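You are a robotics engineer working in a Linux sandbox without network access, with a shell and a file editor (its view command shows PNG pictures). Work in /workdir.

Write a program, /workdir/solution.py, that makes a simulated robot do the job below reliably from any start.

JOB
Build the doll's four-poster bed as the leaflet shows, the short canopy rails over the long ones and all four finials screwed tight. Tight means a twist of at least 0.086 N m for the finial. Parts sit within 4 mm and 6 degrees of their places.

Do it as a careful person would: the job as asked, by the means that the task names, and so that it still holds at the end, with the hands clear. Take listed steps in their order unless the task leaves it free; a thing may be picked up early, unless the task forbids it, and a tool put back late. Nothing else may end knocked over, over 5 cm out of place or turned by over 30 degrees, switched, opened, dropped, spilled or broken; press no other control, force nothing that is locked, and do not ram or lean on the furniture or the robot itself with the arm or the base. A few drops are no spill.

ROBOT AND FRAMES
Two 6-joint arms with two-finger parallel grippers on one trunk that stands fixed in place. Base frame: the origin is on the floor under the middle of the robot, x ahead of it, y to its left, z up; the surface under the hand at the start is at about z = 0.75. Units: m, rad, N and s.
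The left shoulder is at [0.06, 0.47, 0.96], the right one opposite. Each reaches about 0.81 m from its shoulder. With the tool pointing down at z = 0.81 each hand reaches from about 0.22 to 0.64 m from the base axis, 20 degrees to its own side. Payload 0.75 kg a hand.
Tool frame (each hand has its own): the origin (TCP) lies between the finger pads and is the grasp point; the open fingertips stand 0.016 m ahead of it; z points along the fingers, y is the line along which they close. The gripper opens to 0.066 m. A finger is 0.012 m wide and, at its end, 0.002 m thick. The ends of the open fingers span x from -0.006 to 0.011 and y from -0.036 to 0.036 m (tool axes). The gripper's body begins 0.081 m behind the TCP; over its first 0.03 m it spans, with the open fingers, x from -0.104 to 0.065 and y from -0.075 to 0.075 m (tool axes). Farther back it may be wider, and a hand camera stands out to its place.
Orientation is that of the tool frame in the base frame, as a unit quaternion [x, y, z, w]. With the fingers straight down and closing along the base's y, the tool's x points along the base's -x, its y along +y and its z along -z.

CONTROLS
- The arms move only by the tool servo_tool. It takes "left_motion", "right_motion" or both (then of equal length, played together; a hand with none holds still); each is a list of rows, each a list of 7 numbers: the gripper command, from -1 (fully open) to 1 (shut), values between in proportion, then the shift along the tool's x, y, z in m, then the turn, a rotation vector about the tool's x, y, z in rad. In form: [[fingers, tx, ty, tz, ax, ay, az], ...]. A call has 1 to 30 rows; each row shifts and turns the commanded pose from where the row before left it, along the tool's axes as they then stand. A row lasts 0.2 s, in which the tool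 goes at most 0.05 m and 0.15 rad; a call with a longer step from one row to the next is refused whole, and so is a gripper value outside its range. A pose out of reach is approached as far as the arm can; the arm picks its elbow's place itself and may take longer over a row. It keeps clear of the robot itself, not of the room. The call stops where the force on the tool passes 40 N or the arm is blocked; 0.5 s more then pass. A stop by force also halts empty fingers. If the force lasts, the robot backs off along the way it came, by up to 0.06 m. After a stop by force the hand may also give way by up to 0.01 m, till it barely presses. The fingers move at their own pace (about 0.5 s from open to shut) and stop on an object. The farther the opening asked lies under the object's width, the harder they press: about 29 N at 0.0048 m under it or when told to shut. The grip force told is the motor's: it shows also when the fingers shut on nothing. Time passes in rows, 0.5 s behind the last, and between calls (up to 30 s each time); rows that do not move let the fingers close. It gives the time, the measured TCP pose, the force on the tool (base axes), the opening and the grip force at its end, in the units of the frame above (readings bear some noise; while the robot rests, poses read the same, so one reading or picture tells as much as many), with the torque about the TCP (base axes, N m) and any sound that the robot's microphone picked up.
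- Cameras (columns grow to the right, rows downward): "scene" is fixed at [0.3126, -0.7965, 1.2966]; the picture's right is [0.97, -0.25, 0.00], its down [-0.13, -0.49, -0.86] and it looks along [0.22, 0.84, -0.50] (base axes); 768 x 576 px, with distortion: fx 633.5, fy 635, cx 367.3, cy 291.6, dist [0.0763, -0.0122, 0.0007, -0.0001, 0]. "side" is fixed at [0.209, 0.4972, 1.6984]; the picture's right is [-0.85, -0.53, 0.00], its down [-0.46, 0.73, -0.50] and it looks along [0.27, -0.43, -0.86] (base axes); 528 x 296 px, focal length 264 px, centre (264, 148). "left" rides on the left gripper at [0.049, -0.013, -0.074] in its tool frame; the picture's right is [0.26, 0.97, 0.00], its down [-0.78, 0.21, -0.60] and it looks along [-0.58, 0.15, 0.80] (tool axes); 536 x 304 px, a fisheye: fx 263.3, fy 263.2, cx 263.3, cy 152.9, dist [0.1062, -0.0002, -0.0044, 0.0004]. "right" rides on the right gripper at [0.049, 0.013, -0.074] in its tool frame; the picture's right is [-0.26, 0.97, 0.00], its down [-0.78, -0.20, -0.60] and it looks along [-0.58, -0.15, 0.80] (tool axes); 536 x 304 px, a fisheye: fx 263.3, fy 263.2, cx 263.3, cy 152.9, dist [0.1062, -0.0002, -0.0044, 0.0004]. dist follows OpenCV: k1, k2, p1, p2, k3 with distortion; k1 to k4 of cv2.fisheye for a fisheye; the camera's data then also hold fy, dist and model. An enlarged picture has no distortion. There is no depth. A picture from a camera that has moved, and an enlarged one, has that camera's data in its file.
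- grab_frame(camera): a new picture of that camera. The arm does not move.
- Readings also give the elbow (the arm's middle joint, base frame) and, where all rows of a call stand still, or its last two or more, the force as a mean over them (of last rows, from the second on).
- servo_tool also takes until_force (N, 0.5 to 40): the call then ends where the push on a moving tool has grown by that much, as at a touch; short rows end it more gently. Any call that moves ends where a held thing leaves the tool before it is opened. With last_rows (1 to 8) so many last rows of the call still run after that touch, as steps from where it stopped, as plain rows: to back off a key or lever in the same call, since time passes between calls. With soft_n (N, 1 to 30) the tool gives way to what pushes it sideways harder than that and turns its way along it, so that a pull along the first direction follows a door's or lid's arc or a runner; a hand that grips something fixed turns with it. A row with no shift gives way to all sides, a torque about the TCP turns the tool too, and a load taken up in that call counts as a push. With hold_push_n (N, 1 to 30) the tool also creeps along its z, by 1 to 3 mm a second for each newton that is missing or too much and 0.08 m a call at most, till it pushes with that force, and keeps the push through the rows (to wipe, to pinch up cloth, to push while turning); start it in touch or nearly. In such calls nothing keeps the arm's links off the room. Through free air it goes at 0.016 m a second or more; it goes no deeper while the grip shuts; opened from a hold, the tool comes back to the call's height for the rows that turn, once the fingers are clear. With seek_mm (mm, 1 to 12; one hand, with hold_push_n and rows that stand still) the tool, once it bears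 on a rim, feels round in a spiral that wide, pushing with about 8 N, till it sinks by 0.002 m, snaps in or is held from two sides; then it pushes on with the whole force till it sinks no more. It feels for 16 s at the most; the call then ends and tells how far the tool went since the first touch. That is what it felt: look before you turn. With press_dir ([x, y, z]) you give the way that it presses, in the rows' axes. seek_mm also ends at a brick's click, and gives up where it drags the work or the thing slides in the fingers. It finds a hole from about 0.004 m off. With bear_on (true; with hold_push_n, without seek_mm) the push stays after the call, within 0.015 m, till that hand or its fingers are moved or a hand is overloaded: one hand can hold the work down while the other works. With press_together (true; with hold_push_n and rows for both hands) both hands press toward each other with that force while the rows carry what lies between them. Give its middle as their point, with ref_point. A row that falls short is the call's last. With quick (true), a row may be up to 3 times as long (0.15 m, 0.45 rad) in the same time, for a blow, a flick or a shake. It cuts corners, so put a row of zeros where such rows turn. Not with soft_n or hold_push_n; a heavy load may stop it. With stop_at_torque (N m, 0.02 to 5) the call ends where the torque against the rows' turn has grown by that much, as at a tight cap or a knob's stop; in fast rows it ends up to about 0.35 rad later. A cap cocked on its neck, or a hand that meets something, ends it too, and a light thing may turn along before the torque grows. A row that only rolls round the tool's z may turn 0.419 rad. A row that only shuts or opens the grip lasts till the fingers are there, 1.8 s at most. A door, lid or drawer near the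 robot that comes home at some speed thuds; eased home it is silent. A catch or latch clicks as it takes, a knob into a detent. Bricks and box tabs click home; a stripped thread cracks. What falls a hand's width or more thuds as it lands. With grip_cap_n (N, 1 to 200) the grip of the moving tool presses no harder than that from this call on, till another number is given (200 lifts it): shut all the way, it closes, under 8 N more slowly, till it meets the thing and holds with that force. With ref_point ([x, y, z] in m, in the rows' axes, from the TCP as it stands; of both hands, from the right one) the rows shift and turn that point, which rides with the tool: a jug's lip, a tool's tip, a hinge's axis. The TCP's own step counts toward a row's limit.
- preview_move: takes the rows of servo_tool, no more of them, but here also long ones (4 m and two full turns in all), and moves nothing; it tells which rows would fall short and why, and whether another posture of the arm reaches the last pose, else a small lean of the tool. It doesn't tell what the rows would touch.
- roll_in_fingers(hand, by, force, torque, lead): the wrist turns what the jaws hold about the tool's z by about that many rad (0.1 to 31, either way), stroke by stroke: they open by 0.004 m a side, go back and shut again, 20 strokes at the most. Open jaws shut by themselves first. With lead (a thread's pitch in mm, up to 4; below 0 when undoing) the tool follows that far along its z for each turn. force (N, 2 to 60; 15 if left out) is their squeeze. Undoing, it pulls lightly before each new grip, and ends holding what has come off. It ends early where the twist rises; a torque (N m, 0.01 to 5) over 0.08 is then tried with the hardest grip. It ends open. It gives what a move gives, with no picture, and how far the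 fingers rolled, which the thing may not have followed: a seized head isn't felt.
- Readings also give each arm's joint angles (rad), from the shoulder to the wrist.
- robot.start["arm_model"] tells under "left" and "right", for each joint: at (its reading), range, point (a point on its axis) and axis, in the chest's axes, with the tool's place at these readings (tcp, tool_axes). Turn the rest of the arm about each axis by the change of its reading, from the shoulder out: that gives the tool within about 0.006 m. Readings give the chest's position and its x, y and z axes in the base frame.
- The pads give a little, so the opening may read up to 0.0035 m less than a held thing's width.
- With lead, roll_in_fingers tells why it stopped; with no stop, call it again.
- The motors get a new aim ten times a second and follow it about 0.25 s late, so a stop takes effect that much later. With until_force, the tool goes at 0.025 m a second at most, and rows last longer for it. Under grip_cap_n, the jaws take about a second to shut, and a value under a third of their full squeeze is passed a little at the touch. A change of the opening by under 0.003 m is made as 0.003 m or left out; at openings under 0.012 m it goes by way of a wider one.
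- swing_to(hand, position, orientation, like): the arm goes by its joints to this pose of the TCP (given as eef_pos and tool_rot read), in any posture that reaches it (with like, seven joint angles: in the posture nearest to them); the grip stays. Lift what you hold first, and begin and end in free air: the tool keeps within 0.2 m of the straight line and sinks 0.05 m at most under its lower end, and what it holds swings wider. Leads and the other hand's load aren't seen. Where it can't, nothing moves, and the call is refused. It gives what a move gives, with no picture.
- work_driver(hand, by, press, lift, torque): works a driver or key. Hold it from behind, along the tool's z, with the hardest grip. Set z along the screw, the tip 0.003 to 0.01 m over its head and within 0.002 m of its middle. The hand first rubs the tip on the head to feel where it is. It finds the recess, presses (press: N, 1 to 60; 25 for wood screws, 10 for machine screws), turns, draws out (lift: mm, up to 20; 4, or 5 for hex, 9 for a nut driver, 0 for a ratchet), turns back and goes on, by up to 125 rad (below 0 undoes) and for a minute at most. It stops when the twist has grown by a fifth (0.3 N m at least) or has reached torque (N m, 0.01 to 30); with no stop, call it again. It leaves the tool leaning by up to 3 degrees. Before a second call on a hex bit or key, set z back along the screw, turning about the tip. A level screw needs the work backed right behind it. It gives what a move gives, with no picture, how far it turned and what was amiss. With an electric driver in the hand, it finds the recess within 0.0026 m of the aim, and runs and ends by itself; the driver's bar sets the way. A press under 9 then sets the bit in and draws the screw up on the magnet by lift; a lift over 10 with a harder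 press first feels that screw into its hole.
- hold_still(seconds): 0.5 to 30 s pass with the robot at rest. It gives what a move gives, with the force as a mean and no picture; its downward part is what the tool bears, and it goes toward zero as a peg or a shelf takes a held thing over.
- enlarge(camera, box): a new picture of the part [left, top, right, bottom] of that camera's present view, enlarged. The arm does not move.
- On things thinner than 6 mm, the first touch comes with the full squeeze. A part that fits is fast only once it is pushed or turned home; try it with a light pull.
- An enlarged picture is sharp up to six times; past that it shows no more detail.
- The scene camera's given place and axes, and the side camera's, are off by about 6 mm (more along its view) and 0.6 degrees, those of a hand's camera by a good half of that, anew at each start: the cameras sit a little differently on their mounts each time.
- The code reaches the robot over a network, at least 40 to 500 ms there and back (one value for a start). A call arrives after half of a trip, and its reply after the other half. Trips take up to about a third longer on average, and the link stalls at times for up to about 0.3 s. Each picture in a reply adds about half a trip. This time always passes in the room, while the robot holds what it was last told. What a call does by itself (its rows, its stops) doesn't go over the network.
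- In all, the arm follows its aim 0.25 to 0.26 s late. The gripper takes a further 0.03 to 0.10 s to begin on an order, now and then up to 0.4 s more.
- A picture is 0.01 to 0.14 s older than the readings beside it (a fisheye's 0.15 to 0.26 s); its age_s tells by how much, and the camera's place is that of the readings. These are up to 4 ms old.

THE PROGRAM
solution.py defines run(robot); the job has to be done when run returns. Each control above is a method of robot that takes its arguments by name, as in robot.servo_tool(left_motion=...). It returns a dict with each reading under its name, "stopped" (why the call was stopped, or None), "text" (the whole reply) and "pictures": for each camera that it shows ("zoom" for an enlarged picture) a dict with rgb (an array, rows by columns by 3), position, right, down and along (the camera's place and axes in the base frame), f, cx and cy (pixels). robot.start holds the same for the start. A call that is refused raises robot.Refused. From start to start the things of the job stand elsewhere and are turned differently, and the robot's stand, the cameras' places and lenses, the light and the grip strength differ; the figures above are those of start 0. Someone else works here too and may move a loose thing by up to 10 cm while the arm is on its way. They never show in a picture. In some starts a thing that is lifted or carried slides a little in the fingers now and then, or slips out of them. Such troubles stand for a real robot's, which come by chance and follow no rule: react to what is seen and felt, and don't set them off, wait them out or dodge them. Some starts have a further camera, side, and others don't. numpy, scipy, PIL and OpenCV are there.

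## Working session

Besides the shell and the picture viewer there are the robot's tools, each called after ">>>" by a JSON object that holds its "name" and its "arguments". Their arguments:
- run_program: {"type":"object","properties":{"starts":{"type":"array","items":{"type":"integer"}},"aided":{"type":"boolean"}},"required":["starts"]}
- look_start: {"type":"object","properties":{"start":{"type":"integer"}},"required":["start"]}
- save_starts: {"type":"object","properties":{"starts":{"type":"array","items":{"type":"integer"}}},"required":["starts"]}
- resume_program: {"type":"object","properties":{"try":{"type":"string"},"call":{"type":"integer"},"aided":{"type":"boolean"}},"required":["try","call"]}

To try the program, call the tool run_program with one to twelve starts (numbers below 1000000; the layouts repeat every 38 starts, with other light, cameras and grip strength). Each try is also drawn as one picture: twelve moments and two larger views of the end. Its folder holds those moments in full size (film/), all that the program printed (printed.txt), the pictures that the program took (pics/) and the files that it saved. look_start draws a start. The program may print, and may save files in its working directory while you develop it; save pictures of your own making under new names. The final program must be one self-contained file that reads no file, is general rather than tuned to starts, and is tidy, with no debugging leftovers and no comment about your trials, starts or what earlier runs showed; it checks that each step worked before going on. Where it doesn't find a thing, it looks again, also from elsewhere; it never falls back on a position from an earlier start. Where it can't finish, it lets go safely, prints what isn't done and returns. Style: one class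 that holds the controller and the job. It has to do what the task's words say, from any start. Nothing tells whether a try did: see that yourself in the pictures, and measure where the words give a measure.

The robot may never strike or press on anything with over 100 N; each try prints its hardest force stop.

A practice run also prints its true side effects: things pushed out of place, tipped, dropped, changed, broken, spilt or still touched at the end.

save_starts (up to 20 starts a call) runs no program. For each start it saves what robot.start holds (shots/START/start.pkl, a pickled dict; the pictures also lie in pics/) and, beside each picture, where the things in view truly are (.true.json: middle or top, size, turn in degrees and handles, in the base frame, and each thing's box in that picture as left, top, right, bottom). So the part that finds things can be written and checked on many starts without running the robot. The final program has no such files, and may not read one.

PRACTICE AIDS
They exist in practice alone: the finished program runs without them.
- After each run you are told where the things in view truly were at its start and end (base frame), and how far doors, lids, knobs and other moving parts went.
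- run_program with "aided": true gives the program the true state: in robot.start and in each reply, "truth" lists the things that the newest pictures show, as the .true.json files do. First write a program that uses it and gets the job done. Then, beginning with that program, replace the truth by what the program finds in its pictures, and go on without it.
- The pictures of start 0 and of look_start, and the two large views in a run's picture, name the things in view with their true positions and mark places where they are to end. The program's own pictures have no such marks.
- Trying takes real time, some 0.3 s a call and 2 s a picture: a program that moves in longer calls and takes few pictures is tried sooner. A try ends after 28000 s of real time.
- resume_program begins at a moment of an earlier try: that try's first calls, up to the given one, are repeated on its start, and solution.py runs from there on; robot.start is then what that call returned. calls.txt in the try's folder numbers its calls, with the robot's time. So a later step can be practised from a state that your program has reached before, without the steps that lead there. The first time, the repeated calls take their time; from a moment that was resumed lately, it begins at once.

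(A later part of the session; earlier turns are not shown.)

```bash
cd /workdir && cat src/30_belief.py src/40_seeing.py
```

```text
class BedBuilder:
    """Controls both arms and builds the bed.

    All poses hang in one tree (arms, cameras, trays, parts) and share one covariance, so that each
    picture corrects the arms' own errors as well as the places of the things that it shows.
    """

    def __init__(self, robot):
        self.robot = robot
        self.random = np.random.default_rng(0)
        self.nodes, self.things, self.covariance = [], [], np.zeros((0, 0))
        self.arms = [self.add_arm('left', 1), self.add_arm('right', -1)]
        self.frame, *self.trays = [self.add_thing(sort, None, pose(), 0) for sort in [FRAME] + TRAYS]
        for tray in self.trays:
            for sort, place in tray.kind.contents:
                self.add_thing(sort, tray, place, (1, 1, 0.5, 10, 10, 10))
        self.finials = [self.add_thing(FINIAL, None, pose(), 0) for _ in CORNERS]
        self.keep_outs = [self.add_node(None, pose(), 0, kind=ROBOT_STAND),
                          self.add_node(self.trays[2], shift(-0.306, 0.062, 0), 0, kind=LEAFLET)]
        self.floor = TABLE + 0.22  # the arms stay above this till the kit is found
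        self.tight, self.surveyed, self.checked = [], False, False
        self.read(robot.start)

    # ------------------------------------------------------------ what is believed

    def add_node(self, parent, place, doubt, **more):
        """A pose in its parent's axes; doubts are given in mm and mrad."""
        number = len(self.nodes)
        node = Record(number=number, parent=parent, place=place, screws=np.eye(6),
                      states=slice(6 * number, 6 * number + 6), **more)
        self.covariance = block_diag(self.covariance, np.diag((np.ones(6) * doubt / 1000) ** 2))
        self.nodes.append(node)
        return node

    def add_arm(self, name, side):
        shoulder = SHOULDER * (1, side, 1)
        base = self.add_node(None, shift(*shoulder), (6, 6, 1.5, 7, 7, 1))
        joints = self.add_node(base, pose(), (18, 10, 8, 50, 30, 35))
        tool = self.add_node(joints, pose(), 0)
        camera = self.add_node(tool, CAMERA_MOUNTS[name], (3.5, 3, 5, 5, 5, 4))
        lens = {key: self.robot.start['pictures'][name][key] for key in ('f', 'cx', 'cy', 'dist')}
        lens['size'] = self.robot.start['pictures'][name]['rgb'].shape[1::-1]
        return Record(name=name, side=side, shoulder=shoulder, signs=np.array([-side, 1, 1, -side, 1, -side]),
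                      base=base, joints=joints, tool=tool, camera=camera, lens=lens,
                      offsets=np.zeros(6), q=np.zeros(6), aim=None, opening=WIDEST, grip=WIDEST, load=None)

    def add_thing(self, sort, parent, place, doubt):
        self.things.append(self.add_node(parent, place, doubt, kind=sort))
        return self.things[-1]

    def other(self, arm):
        return self.arms[arm is self.arms[0]]

    def where(self, node):
        return pose() if node is None else self.where(node.parent) @ node.place

    def family(self, thing):
        return [thing] + [other for other in self.things if other.parent is thing]

    def sensitivity(self, node):
        """How a node's pose in the base frame changes with all the states."""
        if node is None:
            return np.zeros((6, len(self.covariance)))
        rates = self.sensitivity(node.parent)
        rates[:, node.states] = adjoint(self.where(node)) @ node.screws
        return rates

    def relation(self, node, reference):
        """How a node's pose against another changes with all the states, in the node's own axes."""
        return adjoint(inv(self.where(node))) @ (self.sensitivity(node) - self.sensitivity(reference))

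    def attach(self, node, parent):
        change = np.eye(len(self.covariance))
        change[node.states] = self.relation(node, parent)
        self.covariance = change @ self.covariance @ change.T
        node.place, node.parent = inv(self.where(parent)) @ self.where(node), parent

    def looseness(self, node, doubt, about=None):
        """The covariance of a node that may have moved about a pose (else about its middle, in base axes)."""
        if about is None:
            about = shift(*apply(self.where(node), node.kind.model.middle))
        root = adjoint(inv(self.where(node)) @ about) * np.divide(doubt, 1000)
        return root @ root.T

    def loosen(self, node, doubt, about=None):
        self.covariance[node.states, node.states] += self.looseness(node, doubt, about)

    def reset(self, node, parent, place, doubt):
        node.parent, node.place = parent, place
        self.covariance[node.states] = self.covariance[:, node.states] = 0
        self.covariance[node.states, node.states] = np.diag((np.ones(6) * doubt / 1000) ** 2)

    def learn(self, rates, information, pull):
        """Takes in a measurement of one relation, given in information form."""
        shared = self.covariance @ rates.T
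        gain = shared @ np.linalg.inv(np.eye(6) + information @ rates @ shared)
        change = gain @ pull
        self.covariance -= gain @ information @ shared.T
        self.covariance = (self.covariance + self.covariance.T) / 2 + np.diag((0.06 * change) ** 2)
        for node in self.nodes:
            node.place = node.place @ nudge(change[node.states])
        for arm in self.arms:
            arm.offsets = arm.offsets + change[arm.joints.states]
            self.pose_joints(arm)

    def assume(self, node, reference, place, doubt, about=pose()):
        """Takes in that a node has a place against another, to within a doubt about a pose on the node."""
        information = np.diag((1000 / np.array(doubt)) ** 2)
        miss = twist(inv(self.where(node) @ about) @ self.where(reference) @ place @ about)
        self.learn(adjoint(inv(about)) @ self.relation(node, reference), information, information @ miss)

    def snapshot(self):
        return self.covariance.copy(), [node.place for node in self.nodes], [arm.offsets for arm in self.arms]

    def restore(self, snapshot):
        covariance, places, offsets = snapshot
        self.covariance = covariance.copy()
        for node, place in zip(self.nodes, places):
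            node.place = place
        for arm, arm.offsets in zip(self.arms, offsets):
            self.pose_joints(arm)

    @staticmethod
    def pose_joints(arm):
        arm.joints.place, arm.joints.screws = links(arm.q + arm.offsets)[-1], screws(arm.q + arm.offsets)

    def read(self, reply):
        """Takes in the readings of a reply; the tool's pose refines the coarser joint angles."""
        for arm in self.arms:
            q = np.delete(reply[f'{arm.name}_joint angles'], 2) * arm.signs
            tool = pose(Rotation.from_quat(reply[f'{arm.name}_tool_rot']).as_matrix(),
                        reply[f'{arm.name}_eef_pos'] - arm.shoulder)
            rates, miss = screws(q) / READING_NOISE[:, None], twist(inv(links(q)[-1]) @ tool) / READING_NOISE
            q += np.linalg.solve(rates.T @ rates + np.eye(6) / 0.0006 ** 2, rates.T @ miss)
            fresh = min(1, np.abs(q - arm.q).max() / 0.1)
            if fresh > 0.02:
                kept = np.sqrt(1 - fresh)
                self.covariance[arm.tool.states] *= kept
                self.covariance[:, arm.tool.states] *= kept
                self.covariance[arm.tool.states, arm.tool.states] += fresh * np.diag(np.repeat([0.2e-3, 1.3e-3], 3) ** 2)
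                arm.tool.place = nudge(kept * twist(arm.tool.place))
            arm.q, arm.opening = q, reply[f'{arm.name}_opening']
            if arm.aim is None:
                arm.aim = q + RESTING_LEAD
            self.pose_joints(arm)
        return reply

    # ------------------------------------------------------------ seeing

    def photograph(self, arm, points):
        """An enlarged picture from a hand's camera that takes in some points."""
        local = apply(inv(self.where(arm.camera)), points)
        rays = np.clip(local[:, :2] / np.maximum(local[:, 2:], 0.02), (-1.1, -1.3), (1.1, 0.8))
        middle = np.clip((rays.min(0) + rays.max(0)) / 2, (-0.7, -0.58), (0.7, 0.58))
        half = max(1.15 * np.abs(rays - middle).max(), 0.06 / max(np.median(local[:, 2]), 0.06), 0.18)
        ends = np.clip(fisheye(arm.lens, middle + [(-half, 0), (half, 0)]), 3, np.subtract(arm.lens['size'], 3))
        box = [int(v) for v in np.r_[ends.min(0) - 2, ends.max(0) + 3]]
        return self.develop(arm, self.robot.enlarge(camera=arm.name, box=box)['pictures']['zoom'])

    def develop(self, arm, picture):
        axes = Rotation.from_matrix(np.transpose([picture[key] for key in ('right', 'down', 'along')])).as_matrix()
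        mount = inv(links(arm.q)[-1]) @ pose(axes, picture['position'] - arm.shoulder)
        image = cv2.GaussianBlur(picture['rgb'].astype(np.float32), (0, 0), 0.7)
        view = Record(arm=arm, lens=inv(CAMERA_MOUNTS[arm.name]) @ mount, f=picture['f'], image=image,
                      centre=np.array([picture['cx'], picture['cy']]) - 0.5, size=np.array(image.shape[1::-1]),
                      tones=cv2.transform(np.log(image + 12), TONE_AXES), slopes={})
        balls = np.vstack([self.balls(each, each.q, each.opening) for each in self.arms])
        view.arm_depth = ball_depths(view, moved(inv(self.eye(view)), balls))
        return view

    def eye(self, view):
        return self.where(view.arm.camera) @ view.lens

    def cast(self, origin, rays, things):
        """How far along each ray a thing is first hit, its material and its number."""
        depth, material, owner = np.full(len(rays), np.inf), np.zeros(len(rays), int), np.full(len(rays), -1)
        for thing in things:
            back = inv(self.where(thing))
            hit, stuff = trace(thing.kind.model, apply(back, origin), rays @ back[:3, :3].T)
            nearer = hit < depth
            depth[nearer], material[nearer], owner[nearer] = hit[nearer], stuff[nearer], thing.number
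        return depth, material, owner

    def marks(self, view, group, spacing, alone=False):
        """Where the edges of some things should show, and how they flow as the first of them moves."""
        eye, root, found = self.eye(view), self.where(group[0]), []
        for thing in group:
            T = inv(eye) @ self.where(thing)
            points, tangents, lines = outline(thing.kind.model, inv(T)[:3, 3])
            found.append((apply(T, points), tangents @ T[:3, :3].T, lines + 1000 * thing.number))
        point, tangent, line = map(np.concatenate, zip(*found))
        pixel = project(view, point)
        marks = Record(point=point, pixel=pixel, line=line, tangent=unit(project(view, point + 1e-4 * tangent) - pixel))
        keep = np.zeros(len(line), bool)
        cell = np.clip(pixel // spacing, -400, 400).astype(int)
        keep[np.unique(line * 10 ** 6 + cell @ (1000, 1), return_index=True)[1]] = True
        if not alone:
            at = np.clip(pixel, 0, view.size - 4).astype(int) // 4
            keep &= (point[:, 2] > 0.02) & ((pixel > 4) & (pixel < view.size - 5)).all(1)
            keep &= view.arm_depth[at[:, 1], at[:, 0]] > np.linalg.norm(point, axis=1)
        marks = subset(marks, keep)
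        marks.normal, depth = marks.tangent[:, ::-1] * (-1, 1), marks.point[:, 2]
        marks.scale = view.f / depth
        aside = marks.normal * (1.5 + 0.4 * MM * marks.scale)[:, None]
        rays = sight_rays(view, np.r_[marks.pixel, marks.pixel - aside, marks.pixel + aside]) @ eye[:3, :3].T
        hit, material, owner = (a.reshape(3, -1) for a in self.cast(eye[:3, 3], rays, group if alone else self.things))
        own = owner == marks.line // 1000
        marks.contrast, marks.outward = TONES[material[2]] - TONES[material[1]], own[1] * 1.0 - own[2]
        T = inv(eye) @ root
        shifts = np.dstack([np.tile(np.eye(2), (len(depth), 1, 1)), -marks.point[:, :2] / depth[:, None]])
        shifts = shifts * marks.scale[:, None, None] @ T[:3, :3]
        marks.flow = np.dstack([shifts, np.cross(apply(inv(T), marks.point)[:, None], shifts)])
        return subset(marks, (hit[0] > depth - 2 * MM) & (own | (hit > depth - 4 * MM)).all(0))

    def match(self, view, thing, doubt, whole=False):
        """Fits a thing's shape to a picture, within a doubt; nothing is believed yet."""
        home, fit = thing.place, None
        marks = self.marks(view, self.family(thing), 9)
        if len(marks.pixel) >= 8:
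            step = coarse_step(view, thinned(marks, 160), doubt, self.random)
            if np.abs(marks.flow @ step).mean() > 8:
                thing.place = home @ nudge(step)
                marks = self.marks(view, self.family(thing), 9)
                if len(marks.pixel) >= 8:
                    step = twist(nudge(step) @ nudge(coarse_step(view, thinned(marks, 160), doubt / 9, self.random)))
            for slack in (2.5, 1.5):
                thing.place = home @ nudge(step)
                marks = self.marks(view, self.family(thing) if whole else [thing], 5)
                fit = fine_step(view, marks, doubt, step, slack) if len(marks.pixel) >= 12 else None
                step = fit.step if fit else step
        thing.place = home
        return fit

    def observe(self, view, thing):
        """Corrects the beliefs by how a thing shows in a picture, if it fits well enough; gives the fit."""
        rates = self.relation(thing, view.arm.camera)
        fit = self.match(view, thing, rates @ self.covariance @ rates.T)
        if fit and fit.quality > CREDIBLE:
            self.learn(rates, fit.information, fit.pull)
        return fit

    def agreement(self, views, things, least=12):
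        """How well some pictures bear out the believed poses of some things, from 0 to 1; None if out of sight."""
        doubt = self.looseness(things[0], (0.1, 0.1, 0.1, 1, 1, 1))
        fits = [fine_step(view, marks, doubt, np.zeros(6), 1)
                for view in views if len((marks := self.marks(view, things, 5)).pixel) >= least]
        return np.average([fit.quality for fit in fits], weights=[len(fit.matched) for fit in fits]) if fits else None

    def track(self, views, thing, stray):
        """Fits a thing in pictures of one moment; stray is how far it may have got unnoticed. Gives the agreement."""
        before, outcomes = self.snapshot(), []
        for share, first in [(0, 0)] + list(itertools.product((0.06, 1), range(len(views)))):
            self.restore(before)
            self.covariance[thing.states, thing.states] += share * stray
            fits = [fit for view in views[first:] + views[:first] if (fit := self.observe(view, thing))]
            quality, surprise = self.agreement(views, [thing]), max([fit.surprise for fit in fits], default=0)
            if quality is None and not share:
                return None
            merit = (quality or 0) - 0.05 * np.sqrt(share) - 0.002 * surprise ** 2
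            outcomes.append((merit, quality or 0, self.snapshot()))
            if merit > 0.76 + 0.04 * bool(share) and surprise < 3.3:
                break
        merit, quality, after = max(outcomes, key=lambda outcome: outcome[0])
        if merit < SURE:
            merit, quality, after = outcomes[0]
        self.restore(after if quality > CREDIBLE else before)
        return quality

    def corners(self, thing):
        return apply(self.where(thing), list(itertools.product(*thing.kind.model.bounds.T)))

    def ground(self, points, things):
        """The height of the table, or of the things on it, under some points."""
        above = np.r_[points[:, :2].mean(0), TABLE + 20]
        depth = self.cast(above, np.c_[points[:, :2], np.full(len(points), TABLE)] - above, things)[0]
        return TABLE + 20 * (1 - np.minimum(depth, 1))

    def candidates(self, view, thing, middle, extent, count):
        """The poses at rest, within an area of the table, where a picture looks most like a thing."""
        sort, group, eye, home = thing.kind, self.family(thing), self.eye(view), (thing.parent, thing.place)
        radius = np.linalg.norm(np.ptp(sort.model.bounds, axis=0)) / 2
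        scale = view.f / np.linalg.norm(eye[:3, 3] - (*middle, TABLE))
        level = int(np.clip(np.round(np.log2(scale * np.clip(radius / 30, 2.5 * MM, 6 * MM))), 0, 4))
        pitch = 1.4 * 2 ** level / scale
        spots = np.mgrid[-extent[0]:extent[0]:pitch, -extent[1]:extent[1]:pitch].reshape(2, -1).T + middle
        supports = [other for other in self.things if other not in group and len(sort.grips) and not self.holder(other)]
        spots = np.c_[spots, self.ground(spots, supports)]
        seen = project(view, apply(inv(eye), spots))
        spots, found = spots[((seen > 0) & (seen < view.size)).all(1)], []
        if not len(spots):
            return []
        centre = spots.mean(0)
        moves = ((spots - centre) @ eye[:3, :3]).astype(np.float32)
        if supports:
            blank(view, level, self.marks(view, supports, 2 ** level).pixel)
        for rest in sort.rests:
            full = 2 * np.pi / (len(sort.alike) if rest[2, 2] > 0.99 else 1)
            for yaw in -np.arange(0, full, min(0.5, 2.5 * pitch / radius)):
                thing.parent, thing.place = None, shift(*centre) @ turn(EZ, yaw) @ rest
                marks = thinned(self.marks(view, group, 4, alone=True), int(np.clip(radius / MM, 30, 90)))
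                score = evidence(view, marks, project(view, marks.point.astype(np.float32) + moves[:, None]), level)
                for _ in range(count):
                    k = score.argmax()
                    found.append((score[k], shift(*spots[k]) @ turn(EZ, yaw) @ rest))
                    score[np.linalg.norm(spots - spots[k], axis=1) < 0.018] = -1
        (thing.parent, thing.place), view.slopes, best = home, {}, []
        for _, place in sorted(found, key=lambda entry: -entry[0]):
            if len(best) < count and all(np.abs(apply(place - T, sort.model.corners)).max() > 0.007 + 0.15 * radius for T in best):
                best.append(place)
        return best

    def glints(self, view):
        """Places on the table where a picture shows brass of a finial's size that belongs to no known thing."""
        tone, eye = cv2.GaussianBlur(view.tones[..., 1], (0, 0), 1.2), self.eye(view)
        brass = (tone > np.median(tone[::4, ::4][view.arm_depth > 1]) + 0.2).astype(np.uint8)
        for patch in cv2.findContours(brass, cv2.RETR_EXTERNAL, cv2.CHAIN_APPROX_SIMPLE)[0]:
            cv2.fillConvexPoly(brass, cv2.convexHull(patch), 1)
        thickness = cv2.distanceTransform(brass, cv2.DIST_L2, 5)
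        known = [apply(self.where(thing), thing.kind.model.bounds[1] * EZ - 0.012 * EZ)
                 for thing in self.things if thing.kind is POST or thing.kind is FINIAL]
        spots = []
        for _ in range(20):
            _, radius, _, pixel = cv2.minMaxLoc(thickness)
            cv2.circle(thickness, pixel, int(1.7 * radius), 0, -1)
            ray = unit(eye[:3, :3] @ sight_rays(view, np.array([pixel]))[0])
            away = (TABLE + 0.016 - eye[2, 3]) / min(ray[2], -0.01)
            if (away < 0.75 and 0.0045 < radius * away * (ray @ eye[:3, 2]) / view.f < 0.02
                    and self.cast(eye[:3, 3], ray[None], self.keep_outs)[0] > away
                    and np.linalg.norm(np.cross(known + spots - eye[:3, 3], ray), axis=1).min() > 0.015):
                spots.append(eye[:3, 3] + away * ray)
        return spots

    def holder(self, thing):
        return next((arm for arm in self.arms if arm.load is thing), None)

    def viewpoints(self, arm, target, distances, rises, clear=0.025):
        """Joint angles, in free air, from which the hand's camera sees a point over its fingertips."""
        count = 2500
        aims = (shift(*target) @ turn(EZ, self.random.uniform(-np.pi, np.pi, count))
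                @ turn(EY, np.pi / 2 + np.radians(self.random.uniform(*rises, count)))
                @ turn(EZ, self.random.uniform(-np.pi, np.pi, count)))
        aims[:, :3, 3] -= aims[:, :3, 2] * self.random.uniform(*distances, (count, 1))
        q = self.reach(arm, aims @ turn(EX, -0.42) @ inv(arm.camera.place))
        chosen = np.flatnonzero(self.within_range(q) & (q[:, 4] > 0.35))[:250]
        chosen = chosen[self.clearance(arm, q[chosen], WIDEST) > clear]
        return q[chosen], aims[chosen, :3, 3]
```

```bash
cd /workdir && cat src/50_moving.py src/60_survey.py
```

```text
    # ------------------------------------------------------------ moving

    def reach(self, arm, tools):
        """The joint readings at which the tool truly has some poses."""
        return joint_angles(inv(self.where(arm.base)) @ tools @ inv(arm.tool.place)) - arm.offsets

    @staticmethod
    def within_range(q):
        folded = q[..., 2] + 0.5 * q[..., 4] * np.cos(q[..., 3]) > 3.05
        return ((q > JOINT_RANGE[0]) & (q < JOINT_RANGE[1])).all(-1) & ~folded & (outreach(q) > 0.12)

    def tool_at(self, arm, q):
        return self.where(arm.base) @ links(q + arm.offsets)[-1] @ arm.tool.place

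    def balls(self, arm, q, opening):
        """Balls that fill an arm and its hand at some joint angles."""
        base, poses = self.where(arm.base), links(q + arm.offsets)
        return np.concatenate([moved(base @ poses[-1], hand_balls(arm.side, opening))]
                              + [moved(base @ poses[k], balls) for k, balls in ARM_BALLS.items()], -2)

    def room(self, balls, skip=()):
        """The least gap between each set of balls and the table with all that is on it."""
        points, radii = balls.reshape(-1, 4)[:, :3], 1.1 * balls.reshape(-1, 4)[:, 3]
        gaps, reach = np.minimum(points[:, 2] - self.floor - radii, 0.03), radii + 0.03
        low, high = (points.T - reach).copy(), (points.T + reach).copy()
        for thing in self.things + self.keep_outs:
            if thing not in skip:
                corners = self.corners(thing)
                near = np.flatnonzero(((low < corners.max(0)[:, None]) & (high > corners.min(0)[:, None])).all(0))
                away = distance(thing.kind.model, apply(inv(self.where(thing)), points[near]), reach[near])
                gaps[near] = np.minimum(gaps[near], away - radii[near])
        return gaps.reshape(balls.shape[:-1]).min(-1)

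    def clearance(self, arm, q, opening):
        """The least gap round an arm and its load, the other arm included, at many joint angles."""
        other, balls = self.other(arm), self.balls(arm, q, opening)
        if arm.load:
            balls = np.concatenate([balls, moved(self.tool_at(arm, q) @ arm.load.place, arm.load.kind.model.balls)], -2)
        return np.minimum(self.room(balls, [arm.load]), gap_between(balls, self.balls(other, other.q, other.opening)))

    def command(self, arm, aims, grip=None, **options):
        """Sends an arm's command through some joint angles, in rows that are short enough."""
        arm.grip, path = arm.grip if grip is None else grip, [arm.aim]
        for aim in aims:
            step = screws(aim) @ (aim - path[-1])
            pieces = int(max(np.linalg.norm(step[:3]) / 0.046, np.linalg.norm(step[3:]) / 0.138)) + 1
            path.extend(np.linspace(path[-1], aim, pieces + 1)[1:])
        tools = links(np.array(path))[-1]
        rows = [[float(1 - 2 * arm.grip / WIDEST), *twist(step).tolist()] for step in inv(tools[:-1]) @ tools[1:]]
        for first in range(0, len(rows), 30):
            reply = self.read(self.robot.servo_tool(**{f'{arm.name}_motion': rows[first:first + 30]}, **options))
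            if reply['stopped'] or 'out of reach' in reply['text']:
                arm.aim = arm.q + RESTING_LEAD
                raise RuntimeError(f'the {arm.name} arm fell short: {reply["stopped"] or "out of reach"}')
        arm.aim = path[-1]
        return reply

    def drive(self, arm, path, grip=None, free=True, wait=0, rest=1, **options):
        """Takes the joints through a path, with the command leading them by their load and friction."""
        lead, anchor, aims = np.clip(arm.aim - arm.q, *dead_band(arm.q)), arm.q, [arm.aim] * wait
        for q in path:
            moves = np.abs(q - anchor) > (0.0004, 0.0008, 0.0008, 0.002, 0.002, 0.002)
            lead = np.where(moves, np.where(q < anchor, *dead_band(q)), lead)
            anchor = np.where(moves, q, anchor)
            aims.append(anchor + lead)
        reply = self.command(arm, aims + aims[-1:] * rest, grip, **options)
        if free:
            arm.aim = arm.aim + 0.3 * (arm.q - anchor)
        return reply

    def ease(self, arm):
        """Takes the push off whatever an arm bears on."""
        self.command(arm, [arm.q + dead_band(arm.q).mean(0)])

    def glide(self, arm, tool, pace=0.012, **options):
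        """Moves the tool straight to a pose."""
        start = self.where(arm.tool)
        step = twist(inv(start) @ tool)
        count = int(max(np.linalg.norm(step[:3]), 0.2 * np.linalg.norm(step[3:])) / pace) + 1
        tools = np.array([start @ nudge(step * part) for part in np.linspace(0, 1, count + 1)[1:]])
        path = np.unwrap([arm.q, *self.reach(arm, tools)], axis=0)[1:]
        return self.drive(arm, np.clip(path, *JOINT_RANGE + [[-0.08], [0.04]]), **options)

    @staticmethod
    def between(stops, pace):
        """Joint angles along straight legs through some stops."""
        path = [stops[0]]
        for a, b in zip(stops, stops[1:]):
            steps = np.array([screws(q) @ (b - a) for q in np.linspace(a, b, 4)])
            length = max(np.linalg.norm(steps[:, :3], axis=1).max(), 0.33 * np.linalg.norm(steps[:, 3:], axis=1).max(),
                         0.15 * np.abs(b - a).max())
            path.extend(np.linspace(a, b, int(length / pace) + 2)[1:])

    def route(self, arm, goal, opening):
        """Stops on a clear way to some joint angles, or None; ways grow from both ends till two of them join."""
        ends = np.array([arm.q, goal])
        end_gaps, tools = self.clearance(arm, ends, opening), self.tool_at(arm, ends)

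        def is_clear(a, b):
            for path in (self.between([a, b], pace) for pace in (0.06, 0.012)):
                away = np.linalg.norm((self.tool_at(arm, path)[:, None] - tools) * (0.2, 0.2, 0.2, 1), axis=(2, 3))
                wanted = np.minimum(0.022 * care, (end_gaps + 0.15 * care ** 2 * away).min(1) - 0.003)
                if outreach(path).min() < min(0.1, outreach(arm.q) - MM) or (self.clearance(arm, path, opening) < wanted).any():
                    return False
            return True

        def onward(q, size):
            tool = self.tool_at(arm, q)
            back = unit((arm.shoulder - tool[:3, 3]) * (1, 1, 0))
            move = self.random.uniform(0, 1, 3) @ [EZ, 0.7 * back, -0.7 * tool[:3, 2]] + self.random.normal(0, 0.3, 3)
            swing = (self.random.choice([*ends, self.resting(arm)]) - q) * self.random.random(6) ** 2
            return np.clip(self.reach(arm, shift(*move * size) @ tool) + 3 * size * swing, *EASY_RANGE)

        trees = [[arm.q]], [[goal]]
        for attempt in range(500):
            care, side = 1 - attempt / 900, attempt % 2
            way = trees[side][int(len(trees[side]) * self.random.random() ** 2)]
            if attempt:
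                way = way + [onward(way[-1], self.random.uniform(0.03, min(0.1 + 0.01 * attempt, 0.3)))]
                if not is_clear(*way[-2:]):
                    continue
                trees[side].append(way)
            others = trees[1 - side]
            for other in [min(others, key=lambda other: np.abs(other[-1] - way[-1]).sum())] + others[1:][-2:]:
                if is_clear(way[-1], other[-1]):
                    stops = other + way[::-1] if side else way + other[::-1]
                    for k in range(len(stops) - 2, 0, -1):
                        if is_clear(stops[k - 1], stops[k + 1]):
                            del stops[k]
                    return stops
        return None

    def travel(self, arm, goal, grip=None):
        """Takes an arm through free air to some joint angles; the other arm, if empty, makes way where it must."""
        opening, other = max(arm.opening, grip or 0), self.other(arm)
        blocked = gap_between(self.balls(arm, goal, opening), self.balls(other, other.q, other.opening)) < 0.02
        stops = None if blocked and not other.load else self.route(arm, goal, opening)
        if stops is None and not other.load:
            way_out = self.route(other, self.resting(other), other.opening)
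            if way_out:
                self.follow(other, way_out)
            stops = self.route(arm, goal, opening)
        if stops is None:
            raise RuntimeError(f'the {arm.name} arm finds no clear way')
        self.follow(arm, stops, grip)

    def follow(self, arm, stops, grip=None):
        path = self.between(stops, 0.01)
        slow = np.flatnonzero(self.clearance(arm, path, arm.opening) < 0.028)
        rows = np.unique(np.r_[np.arange(0, len(path), 4), slow - slow % 2, len(path) - 2, len(path) - 1])
        self.drive(arm, path[rows[1:]], grip)

    def rest(self, arms=None):
        for arm in arms or self.arms:
            if np.abs(arm.q - self.resting(arm)).max() > 0.05:
                self.travel(arm, self.resting(arm))

    @staticmethod
    def resting(arm):
        return np.array([-0.2 * arm.side, -0.5, 1.6, 0, 1.3, 0])

    # ------------------------------------------------------------ finding the kit

    def look_from(self, arm, points, distances, rises, unlike=()):
        """Takes a hand where it sees some points well, and gives its picture."""
        q, eyes = self.viewpoints(arm, (points.min(0) + points.max(0)) / 2, distances, rises)
        if not len(q):
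            return None
        other = self.other(arm)
        in_the_way = self.balls(other, other.q, other.opening)
        sights = np.pad(np.linspace(eyes, points.mean(0), 12, axis=1), ((0, 0), (0, 0), (0, 1)))
        cost = 0.15 * np.abs(q - arm.q).max(1) - 10 * np.minimum(gap_between(sights, in_the_way), 0.1)
        if len(unlike):
            cost -= np.linalg.norm((q[:, None] - unlike) * (2, 1, 1, 1, 1, 0.6), axis=2).min(1)
        self.travel(arm, q[cost.argmin()], WIDEST)
        return self.photograph(arm, points)

    def free_arm(self, point):
        """The empty arm that is best placed for a point."""
        return max(self.arms, key=lambda arm: (arm.load is None, arm.side * point[1]))

    def confirm(self, thing):
        """Takes a close look at a thing, if need be from further sides; tells whether it is where it is believed."""
        points = self.corners(thing)
        arm = self.free_arm(points.mean(0))
        tried = [arm.q]
        for _ in range(3):
            view = self.look_from(arm, points, np.add((0.16, 0.3), 0.4 * np.ptp(points, axis=0).max()), (35, 80), tried)
            tried.append(arm.q)
            for other in [self.frame, *self.trays] if view else ():
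                if other is not thing:
                    self.observe(view, other)
            if view and (self.track([view], thing, self.stray(thing)) or 0) > SURE:
                balls = moved(self.where(thing), thing.kind.model.balls * (1, 1, 1, 0))
                middle = apply(self.where(thing), thing.kind.model.middle)
                return self.room(np.r_[balls, [[*middle, 0]]], self.family(thing) + self.keep_outs) > -3 * MM
        return False

    def find(self, arm, thing, middle, extent):
        """Looks for a thing in an area of the table, from several sides if need be."""
        area = np.array([(*(middle + np.multiply(extent, (x, y))), TABLE) for x in (-1, 1) for y in (-1, 1)])
        margin = 0.3 * np.ptp(thing.kind.model.bounds, axis=0).max()
        area[:, :2] += np.sign(area[:, :2] - middle) * margin
        tried, last = [], thing.place
        for _ in range(4):
            view = self.look_from(arm, area, np.array([0.36, 0.48]) * min(1, 0.4 + 5 * max(extent)), (50, 75), tried)
            tried.append(arm.q)
            fits = []
            for place in self.candidates(view, thing, middle, extent, 5) if view else ():
                self.put(thing, place)
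                rates = self.relation(thing, arm.camera)
                fit = self.match(view, thing, self.narrowed(view, thing, rates @ self.covariance @ rates.T), True)
                if fit and fit.quality > 0.45:
                    fits.append((fit.quality, place, fit))
            if fits:
                _, place, fit = max(fits, key=lambda entry: entry[0])
                self.put(thing, place)
                self.learn(self.relation(thing, arm.camera), fit.information, fit.pull)
                self.loosen(thing, (1, 1, 0, 0, 0, 5))
                if not self.surveyed or self.confirm(thing):
                    return True
            self.reset(thing, None, last, 0)
        return False

    def lose(self, thing):
        """Takes a thing out of what is believed to be on the table; it is kept on the floor below its last place."""
        self.reset(thing, None, shift(*self.where(thing)[:2, 3], 0), 0)

    def is_lost(self, thing):
        return self.where(thing)[2, 3] < TABLE / 2

    def find_finials(self, arm, middle):
        """Looks round a place on the table for the finials whose places are not known."""
        area, tried = np.array([(*middle + (x, y), TABLE) for x in (-0.2, 0.2) for y in (-0.2, 0.2)]), []
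        for _ in range(4):
            lost = list(filter(self.is_lost, self.finials))
            view = lost and self.look_from(arm, area, (0.32, 0.46), (55, 85), tried)
            tried.append(arm.q)
            for spot in self.glints(view) if view else ():
                if lost and self.find(self.free_arm(spot), lost[0], spot[:2], (0.012, 0.012)):
                    lost.pop(0)

    def search(self, thing):
        """Looks for a lost thing round its last place, and then all over the kit."""
        for middle in [self.where(other)[:2, 3] for other in [thing, *self.trays[::-1], self.frame]]:
            if thing.kind is FINIAL:
                self.find_finials(self.free_arm(middle), middle)
            else:
                self.find(self.free_arm(middle), thing, middle, (0.14, 0.14))
            if not self.is_lost(thing):
                return
        raise RuntimeError(f'a {thing.kind.name} is not to be seen')

    def put(self, thing, place):
        """Believes a thing to rest at about a place."""
        self.reset(thing, None, place, 0)
        self.loosen(thing, (60, 60, 5, 60, 60, 150) if len(thing.kind.grips) else (60, 60, 0.1, 0.3, 0.3, 150))

    def narrowed(self, view, thing, doubt):
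        """The doubt about a thing that is known to show within some pixels of where it is believed to."""
        flow = self.marks(view, self.family(thing), 12, alone=True).flow.reshape(-1, 6)
        return np.linalg.inv(np.linalg.inv(doubt) + flow.T @ flow / len(flow) / 6 ** 2)

    def survey(self):
        """Finds the frame and the trays, and gauges each arm's errors on them."""
        self.rest()
        if not any(self.find(arm, self.frame, np.array([0.52, 0]), (0.15, 0.22)) for arm in self.arms):
            raise RuntimeError('the bed frame is not to be seen')
        for arm in self.arms:
            self.gauge(arm, [self.frame], 4)
            self.rest()
        for tray, beside in zip(self.trays, ((-0.18, 0), (-0.05, 0.3), (-0.05, -0.3))):
            middle = self.where(self.frame)[:2, 3] + beside
            if not self.find(self.free_arm(middle), tray, middle, (0.14, 0.14)):
                raise RuntimeError(f'the {tray.kind.name} is not to be seen')
        self.floor = TABLE
        for arm, tray in zip(self.arms, self.trays[1:]):
            self.gauge(arm, [tray], 3)
            self.gauge(arm, [self.frame, self.trays[0]], 3)
            self.rest()
        for finial in self.finials:
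            finial.place = self.where(self.trays[2]) @ shift(0, -0.08, -TABLE)
        self.surveyed = True

    def gauge(self, arm, things, count):
        """Looks at some things from very different postures."""
        postures = [arm.q]
        for _ in range(count):
            points = np.vstack([self.corners(member) for thing in things for member in self.family(thing)])
            view = self.look_from(arm, points, (0.26, 0.42), (35, 80), postures)
            postures.append(arm.q)
            for thing in self.things if view else ():
                self.observe(view, thing)
```

```bash
cd /workdir && cat src/70_planning.py src/75_handling.py
```

```text
    # ------------------------------------------------------------ choosing grips

    def awkwardness(self, q):
        """The cost of a posture: stretched, with a straight wrist or near a joint's end."""
        cost = (4 * np.maximum(0, 0.7 - q[..., 2]) + 4 * np.maximum(0, 0.5 - q[..., 4])
                + 8 * np.maximum(0, q - JOINT_RANGE[1] + 0.15).sum(-1) + 8 * np.maximum(0, JOINT_RANGE[0] + 0.15 - q).sum(-1)
                + 0.06 * (q[..., 3] ** 2 + q[..., 5] ** 2))
        return np.where(self.within_range(q), cost, np.inf)

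    def grip_costs(self, arm, part, tools, widths, margin=0.001):
        """What it costs to take a part up, or set it down, with each of many poses of the tool."""
        q = self.reach(arm, np.array([tools, tools @ BACK, shift(0, 0, part.kind.entry + HOVER) @ tools]))
        cost = self.awkwardness(q).max(0) + np.where(np.ptp(q, axis=0).max(-1) < 0.8, 0, np.inf)
        cost[tools[..., 2, 3] - 0.1 * tools[..., 2, 2] < TABLE + 0.04] = np.inf
        usable = np.isfinite(cost)
        if usable.any():
            _, first, same = np.unique(q[0][usable].round(3), axis=0, return_index=True, return_inverse=True)
            q, opening = q[:2, usable][:, first], np.broadcast_to(widths, cost.shape)[usable][first] + PLAY
            gap = np.concatenate([self.room(self.balls(arm, q[:, k], opening[k]), [part]).min(0)
                                  for k in batches(opening, 300)])[same.ravel()]
            cost[usable] += np.maximum(0, 0.006 - gap) / 0.002 + np.select(
                [gap > margin, gap > margin - 0.004], [0, CRAMPED * (1 + (margin - gap) / 0.002)], np.inf)
        return cost

    def meeting(self, part, giver, given, taken):
        """The cheapest way to hand a part over in the air: its cost, both grips' numbers and the part's pose."""
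        taker = self.other(giver)
        costs = given.costs[:, None] + taken.costs
        costs[np.linalg.norm(given.grips[:, None, :3, 3] - taken.grips[:, :3, 3], axis=2) < 0.024] = np.inf
        pairs = []
        for a, b in zip(*np.unravel_index(np.argsort(costs, None)[:min(np.isfinite(costs).sum(), 6000)], costs.shape)):
            gap = gap_between(moved(given.grips[a], hand_balls(giver.side, given.widths[a] + PLAY)),
                              moved(taken.grips[b], hand_balls(taker.side, taken.widths[b] + 2 * PLAY)))
            if gap > 0.006:
                pairs.append((a, b, costs[a, b] + max(0, 0.014 - gap) / 0.005))
                if len(pairs) == 60:
                    break
        if not pairs:
            return None
        a, b, costs = map(np.array, zip(*pairs))
        places = np.tile(pose(), (700, 1, 1))
        places[:, :3, :3] = Rotation.random(len(places), self.random).as_matrix()
        places[:, :3, 3] = self.random.uniform((0.3, -0.08, 0.95), (0.52, 0.08, 1.18), (len(places), 3))
        places = places @ shift(*-part.kind.model.middle)
        sides = ((giver, places[:, None] @ given.grips[a]), (taker, places[:, None] @ taken.grips[b]))
        costs = costs + sum(self.awkwardness(self.reach(arm, tools)) for arm, tools in sides)
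        for i, k in zip(*np.unravel_index(np.argsort(costs, None)[:min(np.isfinite(costs).sum(), 200)], costs.shape)):
            q = np.array([self.reach(arm, tools[i, k] @ np.array([pose(), BACK, BACK @ BACK])) for arm, tools in sides])
            first, second = self.balls(giver, q[0], 0.03), self.balls(taker, q[1], 0.03)
            everything = np.r_[np.vstack(first), np.vstack(second), moved(places[i], part.kind.model.balls)]
            if (self.within_range(q).all() and np.ptp(q, axis=1).max() < 0.8 and self.room(everything, [part]) > 0.028
                    and min(gap_between(first[1:], second[0]).min(), gap_between(second[1:], first[0]).min()) > 0.01):
                return Record(cost=costs[i, k] + 3, given=a[k], taken=b[k], place=places[i], taker=taker)
        return None

    def free_places(self, part, roughness):
        """Poses in which a part could rest on a free spot of a tray."""
        sort, count = part.kind, 400
        spots = np.vstack([apply(self.where(tray), self.random.uniform(*tray.kind.model.bounds, (count, 3)))
                           for tray in self.trays])
        places = turn(EZ, self.random.uniform(0, 2 * np.pi, len(spots))) @ self.random.choice(sort.rests, len(spots))
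        places[:, :2, 3] += spots[:, :2]
        under = apply(places, self.random.uniform(*sort.model.bounds + [[-0.012], [0.012]], (40, 3)))
        heights = self.ground(under.reshape(-1, 3), [thing for thing in self.things if thing is not part])
        heights = heights.reshape(len(spots), -1)
        places[:, 2, 3] += heights.max(1)
        return places[(np.ptp(heights, axis=1) < roughness) & (heights.max(1) > TABLE + 4 * MM)]

    def relay(self, part, giver, given, wanted):
        """The cheapest way to stand a finial on a tray, from where a hand can take it with a wanted grip."""
        places = self.free_places(part, MM)
        places = places[places[:, 2, 2] > 0.99]
        onward = np.full(len(places), np.inf)
        for arm, taken in zip(self.arms, wanted):
            k = np.flatnonzero(np.isfinite(taken.costs) & (taken.grips[:, 1, 1] > 0.99))
            costs = taken.costs[k] + self.grip_costs(arm, part, places[:, None] @ taken.grips[k], taken.widths[k], 0.0015)
            onward = np.minimum(onward, costs.min(1, initial=np.inf))
        places, onward = places[np.argsort(onward)[:40], None] @ part.kind.alike, np.sort(onward)[:40]
        a = np.argsort(given.costs)[:8]
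        costs = self.grip_costs(giver, part, places[:, :, None] @ given.grips[a], given.widths[a], 0)
        costs += onward[:, None, None] + given.costs[a]
        i, j, k = np.unravel_index(costs.argmin(), costs.shape)
        return Record(cost=costs[i, j, k] + 5, given=a[k], place=places[i, j], taker=None)

    def aside(self, part, giver, given):
        """The cheapest way to lay a part down, as low as may be, on a free spot."""
        places, a = self.free_places(part, MM if part.kind is FINIAL else 0.017)[:, None], given.costs.argmin()
        places = (places @ part.kind.alike).reshape(-1, 4, 4)
        costs = self.grip_costs(giver, part, places @ given.grips[a], given.widths[a], 0)
        costs += given.costs[a] + 100 * (apply(places, [part.kind.model.middle])[:, 0, 2] - TABLE)
        return Record(cost=costs.min() + 12, given=a, place=places[costs.argmin()], taker=None) if len(costs) else None

    def wanted_grips(self, part, seats):
        """For each arm, what it costs to get a part into one of some seats from each grip, or by way of the other arm."""
        sort = part.kind
        tools = (self.where(self.frame) @ seats)[:, None] @ sort.grips
        direct = [sort.costs + self.grip_costs(arm, part, tools, sort.widths, 0.002).min(0) for arm in self.arms]
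        wanted = []
        for own, others in zip(direct, direct[::-1]):
            apart = np.linalg.norm((sort.grips - sort.grips[others.argmin()])[:, :3, 3], axis=1) > 0.04
            costs = np.minimum(own, np.where(apart, sort.costs + others.min() + 8, np.inf))
            wanted.append(Record(grips=sort.grips, widths=sort.widths, costs=costs))
        return wanted

    def plan(self, part, seats):
        """The cheapest way to get a part into one of some seats: which arm takes it how, and how it is passed on."""
        sort, holder, wanted, plans = part.kind, self.holder(part), self.wanted_grips(part, seats), []
        for arm, own, others in zip(self.arms, wanted, wanted[::-1]):
            if holder is arm:
                given = self.present_grip(arm)
                costs = self.grip_costs(arm, part, self.where(self.frame) @ seats @ given.grips, arm.opening, -MM)
                ways = [Record(cost=costs.min() - 3, seat=seats[costs.argmin()])]
            elif holder is None:
                costs = self.grip_costs(arm, part, self.where(part) @ sort.grips, sort.widths)
                given = Record(grips=sort.grips, widths=sort.widths, costs=costs + 0.4 * sort.costs)
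                ways = [Record(cost=(costs + own.costs).min(), given=(costs + own.costs).argmin())]
            else:
                continue
            if given.costs.min() + min(own.costs.min(), others.costs.min()) + 3 < min(way.cost for way in plans + ways):
                ways += [self.relay(part, arm, given, wanted) if sort is FINIAL else self.meeting(part, arm, given, others)]
            if sort is FINIAL and given.costs.min() + CRAMPED < min(way.cost for way in plans + ways):
                ways += [self.aside(part, arm, given)]
            plans += [Record(part=part, arm=arm, **vars(way)) for way in ways if way]
        return min(plans, key=lambda plan: plan.cost)

    @staticmethod
    def present_grip(arm):
        return Record(grips=inv(arm.load.place)[None], widths=np.array([arm.opening + 2 * MM]), costs=np.zeros(1))

    # ------------------------------------------------------------ handling parts

    def stray(self, thing):
        """How far a thing may have got unnoticed: in the fingers, in its seat or on the table."""
        arm = self.holder(thing)
        if arm:
            return self.looseness(thing, (5, 0.7, 5, 40, 150, 40), self.where(arm.tool))
        if thing.parent is self.frame:
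            sways = thing.place[2, 3] > STUD[2]
            return self.looseness(thing, (6, 6, 0.7, 15, 7, 30) if sways else (0.5, 0.5, 0.5, 40, 40, 20), self.where(thing))
        return self.looseness(thing, (8, 8, 1, 25, 25, 120) if len(thing.kind.grips) else (8, 8, 0, 0, 0, 50))

    def inspect(self, arms, points, things, radius=0.05):
        """Takes pictures round some points and fits some things in them; gives the pictures."""
        views = []
        for arm, point in itertools.product(arms, np.reshape(points, (-1, 3))):
            x, y, z = apply(inv(self.where(arm.camera)), point)
            if abs(x) < z and -1.2 * z < y < 0.6 * z:
                views.append(self.photograph(arm, point + radius * np.r_[np.eye(3), -np.eye(3)]))
        for thing in things:
            self.track(views, thing, self.stray(thing))
        return views

    def belied(self, views, things):
        """Whether some pictures speak clearly against the believed poses of some things."""
        return (quality := self.agreement(views, things, 40)) is not None and quality < 0.45

    def set_fingers(self, arm, opening):
        self.command(arm, [arm.aim] * 2, min(opening, WIDEST), grip_cap_n=UNCAPPED)

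    def clasp(self, arm, part, width):
        """Shuts the fingers on a part, which comes to lie squarely between them."""
        self.set_fingers(arm, 0)
        if not -0.005 < arm.opening - width < 0.004:
            raise RuntimeError(f'the fingers did not get hold of the {part.kind.name}')

    def release(self, arm):
        """Opens the fingers and draws them back."""
        self.ease(arm)
        self.set_fingers(arm, arm.opening + PLAY + 2 * MM)
        self.glide(arm, self.where(arm.tool) @ BACK)

    def take_over(self, arm, part, grip):
        self.attach(part, arm.tool)
        arm.load = part
        self.loosen(part, (1, 1, 1, 30, 30, 30), self.where(arm.tool))
        self.assume(part, arm.tool, inv(grip), (99, 0.4, 99, 25, 999, 25), grip)

    def let_go(self, arm, parent):
        part, arm.load = arm.load, None
        self.attach(part, parent)
        self.loosen(part, (1, 1, 1, 15, 15, 15))
        self.release(arm)

    def close_in(self, arm, part, grip, width):
        """Brings the open fingers round a part from just behind it, less far open where it is cramped."""
        gap = self.room(self.balls(arm, self.reach(arm, self.where(part) @ grip), width + PLAY), [part])
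        play = np.clip(PLAY + 2 * (gap - MM), PLAY / 2, PLAY)
        self.glide(arm, self.where(part) @ grip @ shift(0, 0, -0.03), grip=width + play, rest=0)
        for _ in range(3):
            self.glide(arm, self.where(part) @ grip, pace=0.008)
            if np.linalg.norm((inv(self.where(arm.tool)) @ self.where(part) @ grip)[:3, 3]) < 1.5 * MM:
                break
        self.clasp(arm, part, width)

    def pick(self, arm, part, number):
        grip, width, expected = part.kind.grips[number], part.kind.widths[number], self.where(part)
        start = self.reach(arm, expected @ grip @ BACK)
        self.travel(arm, start, WIDEST if self.clearance(arm, start, WIDEST) > 0.006 else width + PLAY)
        self.loosen(part, (1, 1, 0.3, 3, 3, 10))
        if self.belied(self.inspect([arm], (expected @ grip)[:3, 3], [part]), [part]):
            raise RuntimeError(f'the {part.kind.name} is not where it was')
        self.close_in(arm, part, grip, width)
        self.take_over(arm, part, grip)
        self.glide(arm, shift(0, 0, part.kind.entry + HOVER + 0.008) @ self.where(arm.tool), pace=0.006)
        self.inspect([arm], self.where(arm.tool)[:3, 3], [part])

    def hand_over(self, giver, taker, part, number, place):
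        grip, width = part.kind.grips[number], part.kind.widths[number]
        self.travel(giver, self.reach(giver, place @ inv(part.place)))
        start = self.reach(taker, self.where(part) @ grip @ BACK)
        self.travel(taker, start, WIDEST if self.clearance(taker, start, WIDEST) > 0.008 else width + 2 * PLAY)
        if self.belied(self.inspect([taker], (self.where(part) @ grip)[:3, 3], [part]), [part]):
            raise RuntimeError(f'the {part.kind.name} has slid in the fingers')
        self.close_in(taker, part, grip, width)
        giver.load = None
        self.take_over(taker, part, grip)
        self.release(giver)
        self.inspect([giver, taker], apply(self.where(part), part.kind.model.middle), [part], 0.07)
        self.glide(giver, self.where(giver.tool) @ BACK, pace=0.025, rest=0)

    def set_down(self, arm, place):
        part = arm.load
        self.travel(arm, self.reach(arm, shift(0, 0, HOVER) @ place @ inv(part.place)))
        self.inspect([arm], self.where(arm.tool)[:3, 3], [*self.trays, part])
        self.glide(arm, shift(0, 0, -MM) @ place @ inv(part.place), pace=0.004, free=False)
        self.let_go(arm, None)

    def put_aside(self, arm):
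        """Lays what a hand holds down on a free spot."""
        for _ in range(5):
            way = self.aside(arm.load, arm, self.present_grip(arm))
            if way and np.isfinite(way.cost):
                return self.set_down(arm, way.place)
        raise RuntimeError(f'there is no room to put the {arm.load.kind.name} down')

    def fetch(self, parts, seats):
        """Gets one of some parts into a hand so that it can go into a seat; gives the arm and that seat."""
        for _ in range(8):
            parts = list(filter(self.holder, parts)) or parts
            plan = min((self.plan(part, seats) for part in parts), key=lambda plan: plan.cost)
            if not np.isfinite(plan.cost):
                continue
            if not plan.arm.load:
                self.pick(plan.arm, plan.part, plan.given)
            elif hasattr(plan, 'seat'):
                return plan.arm, plan.seat
            elif plan.taker:
                self.hand_over(plan.arm, plan.taker, plan.part, plan.taken, plan.place)
            else:
                self.set_down(plan.arm, plan.place)
        raise RuntimeError(f'no grip brings the {parts[0].kind.name} to its place')
```

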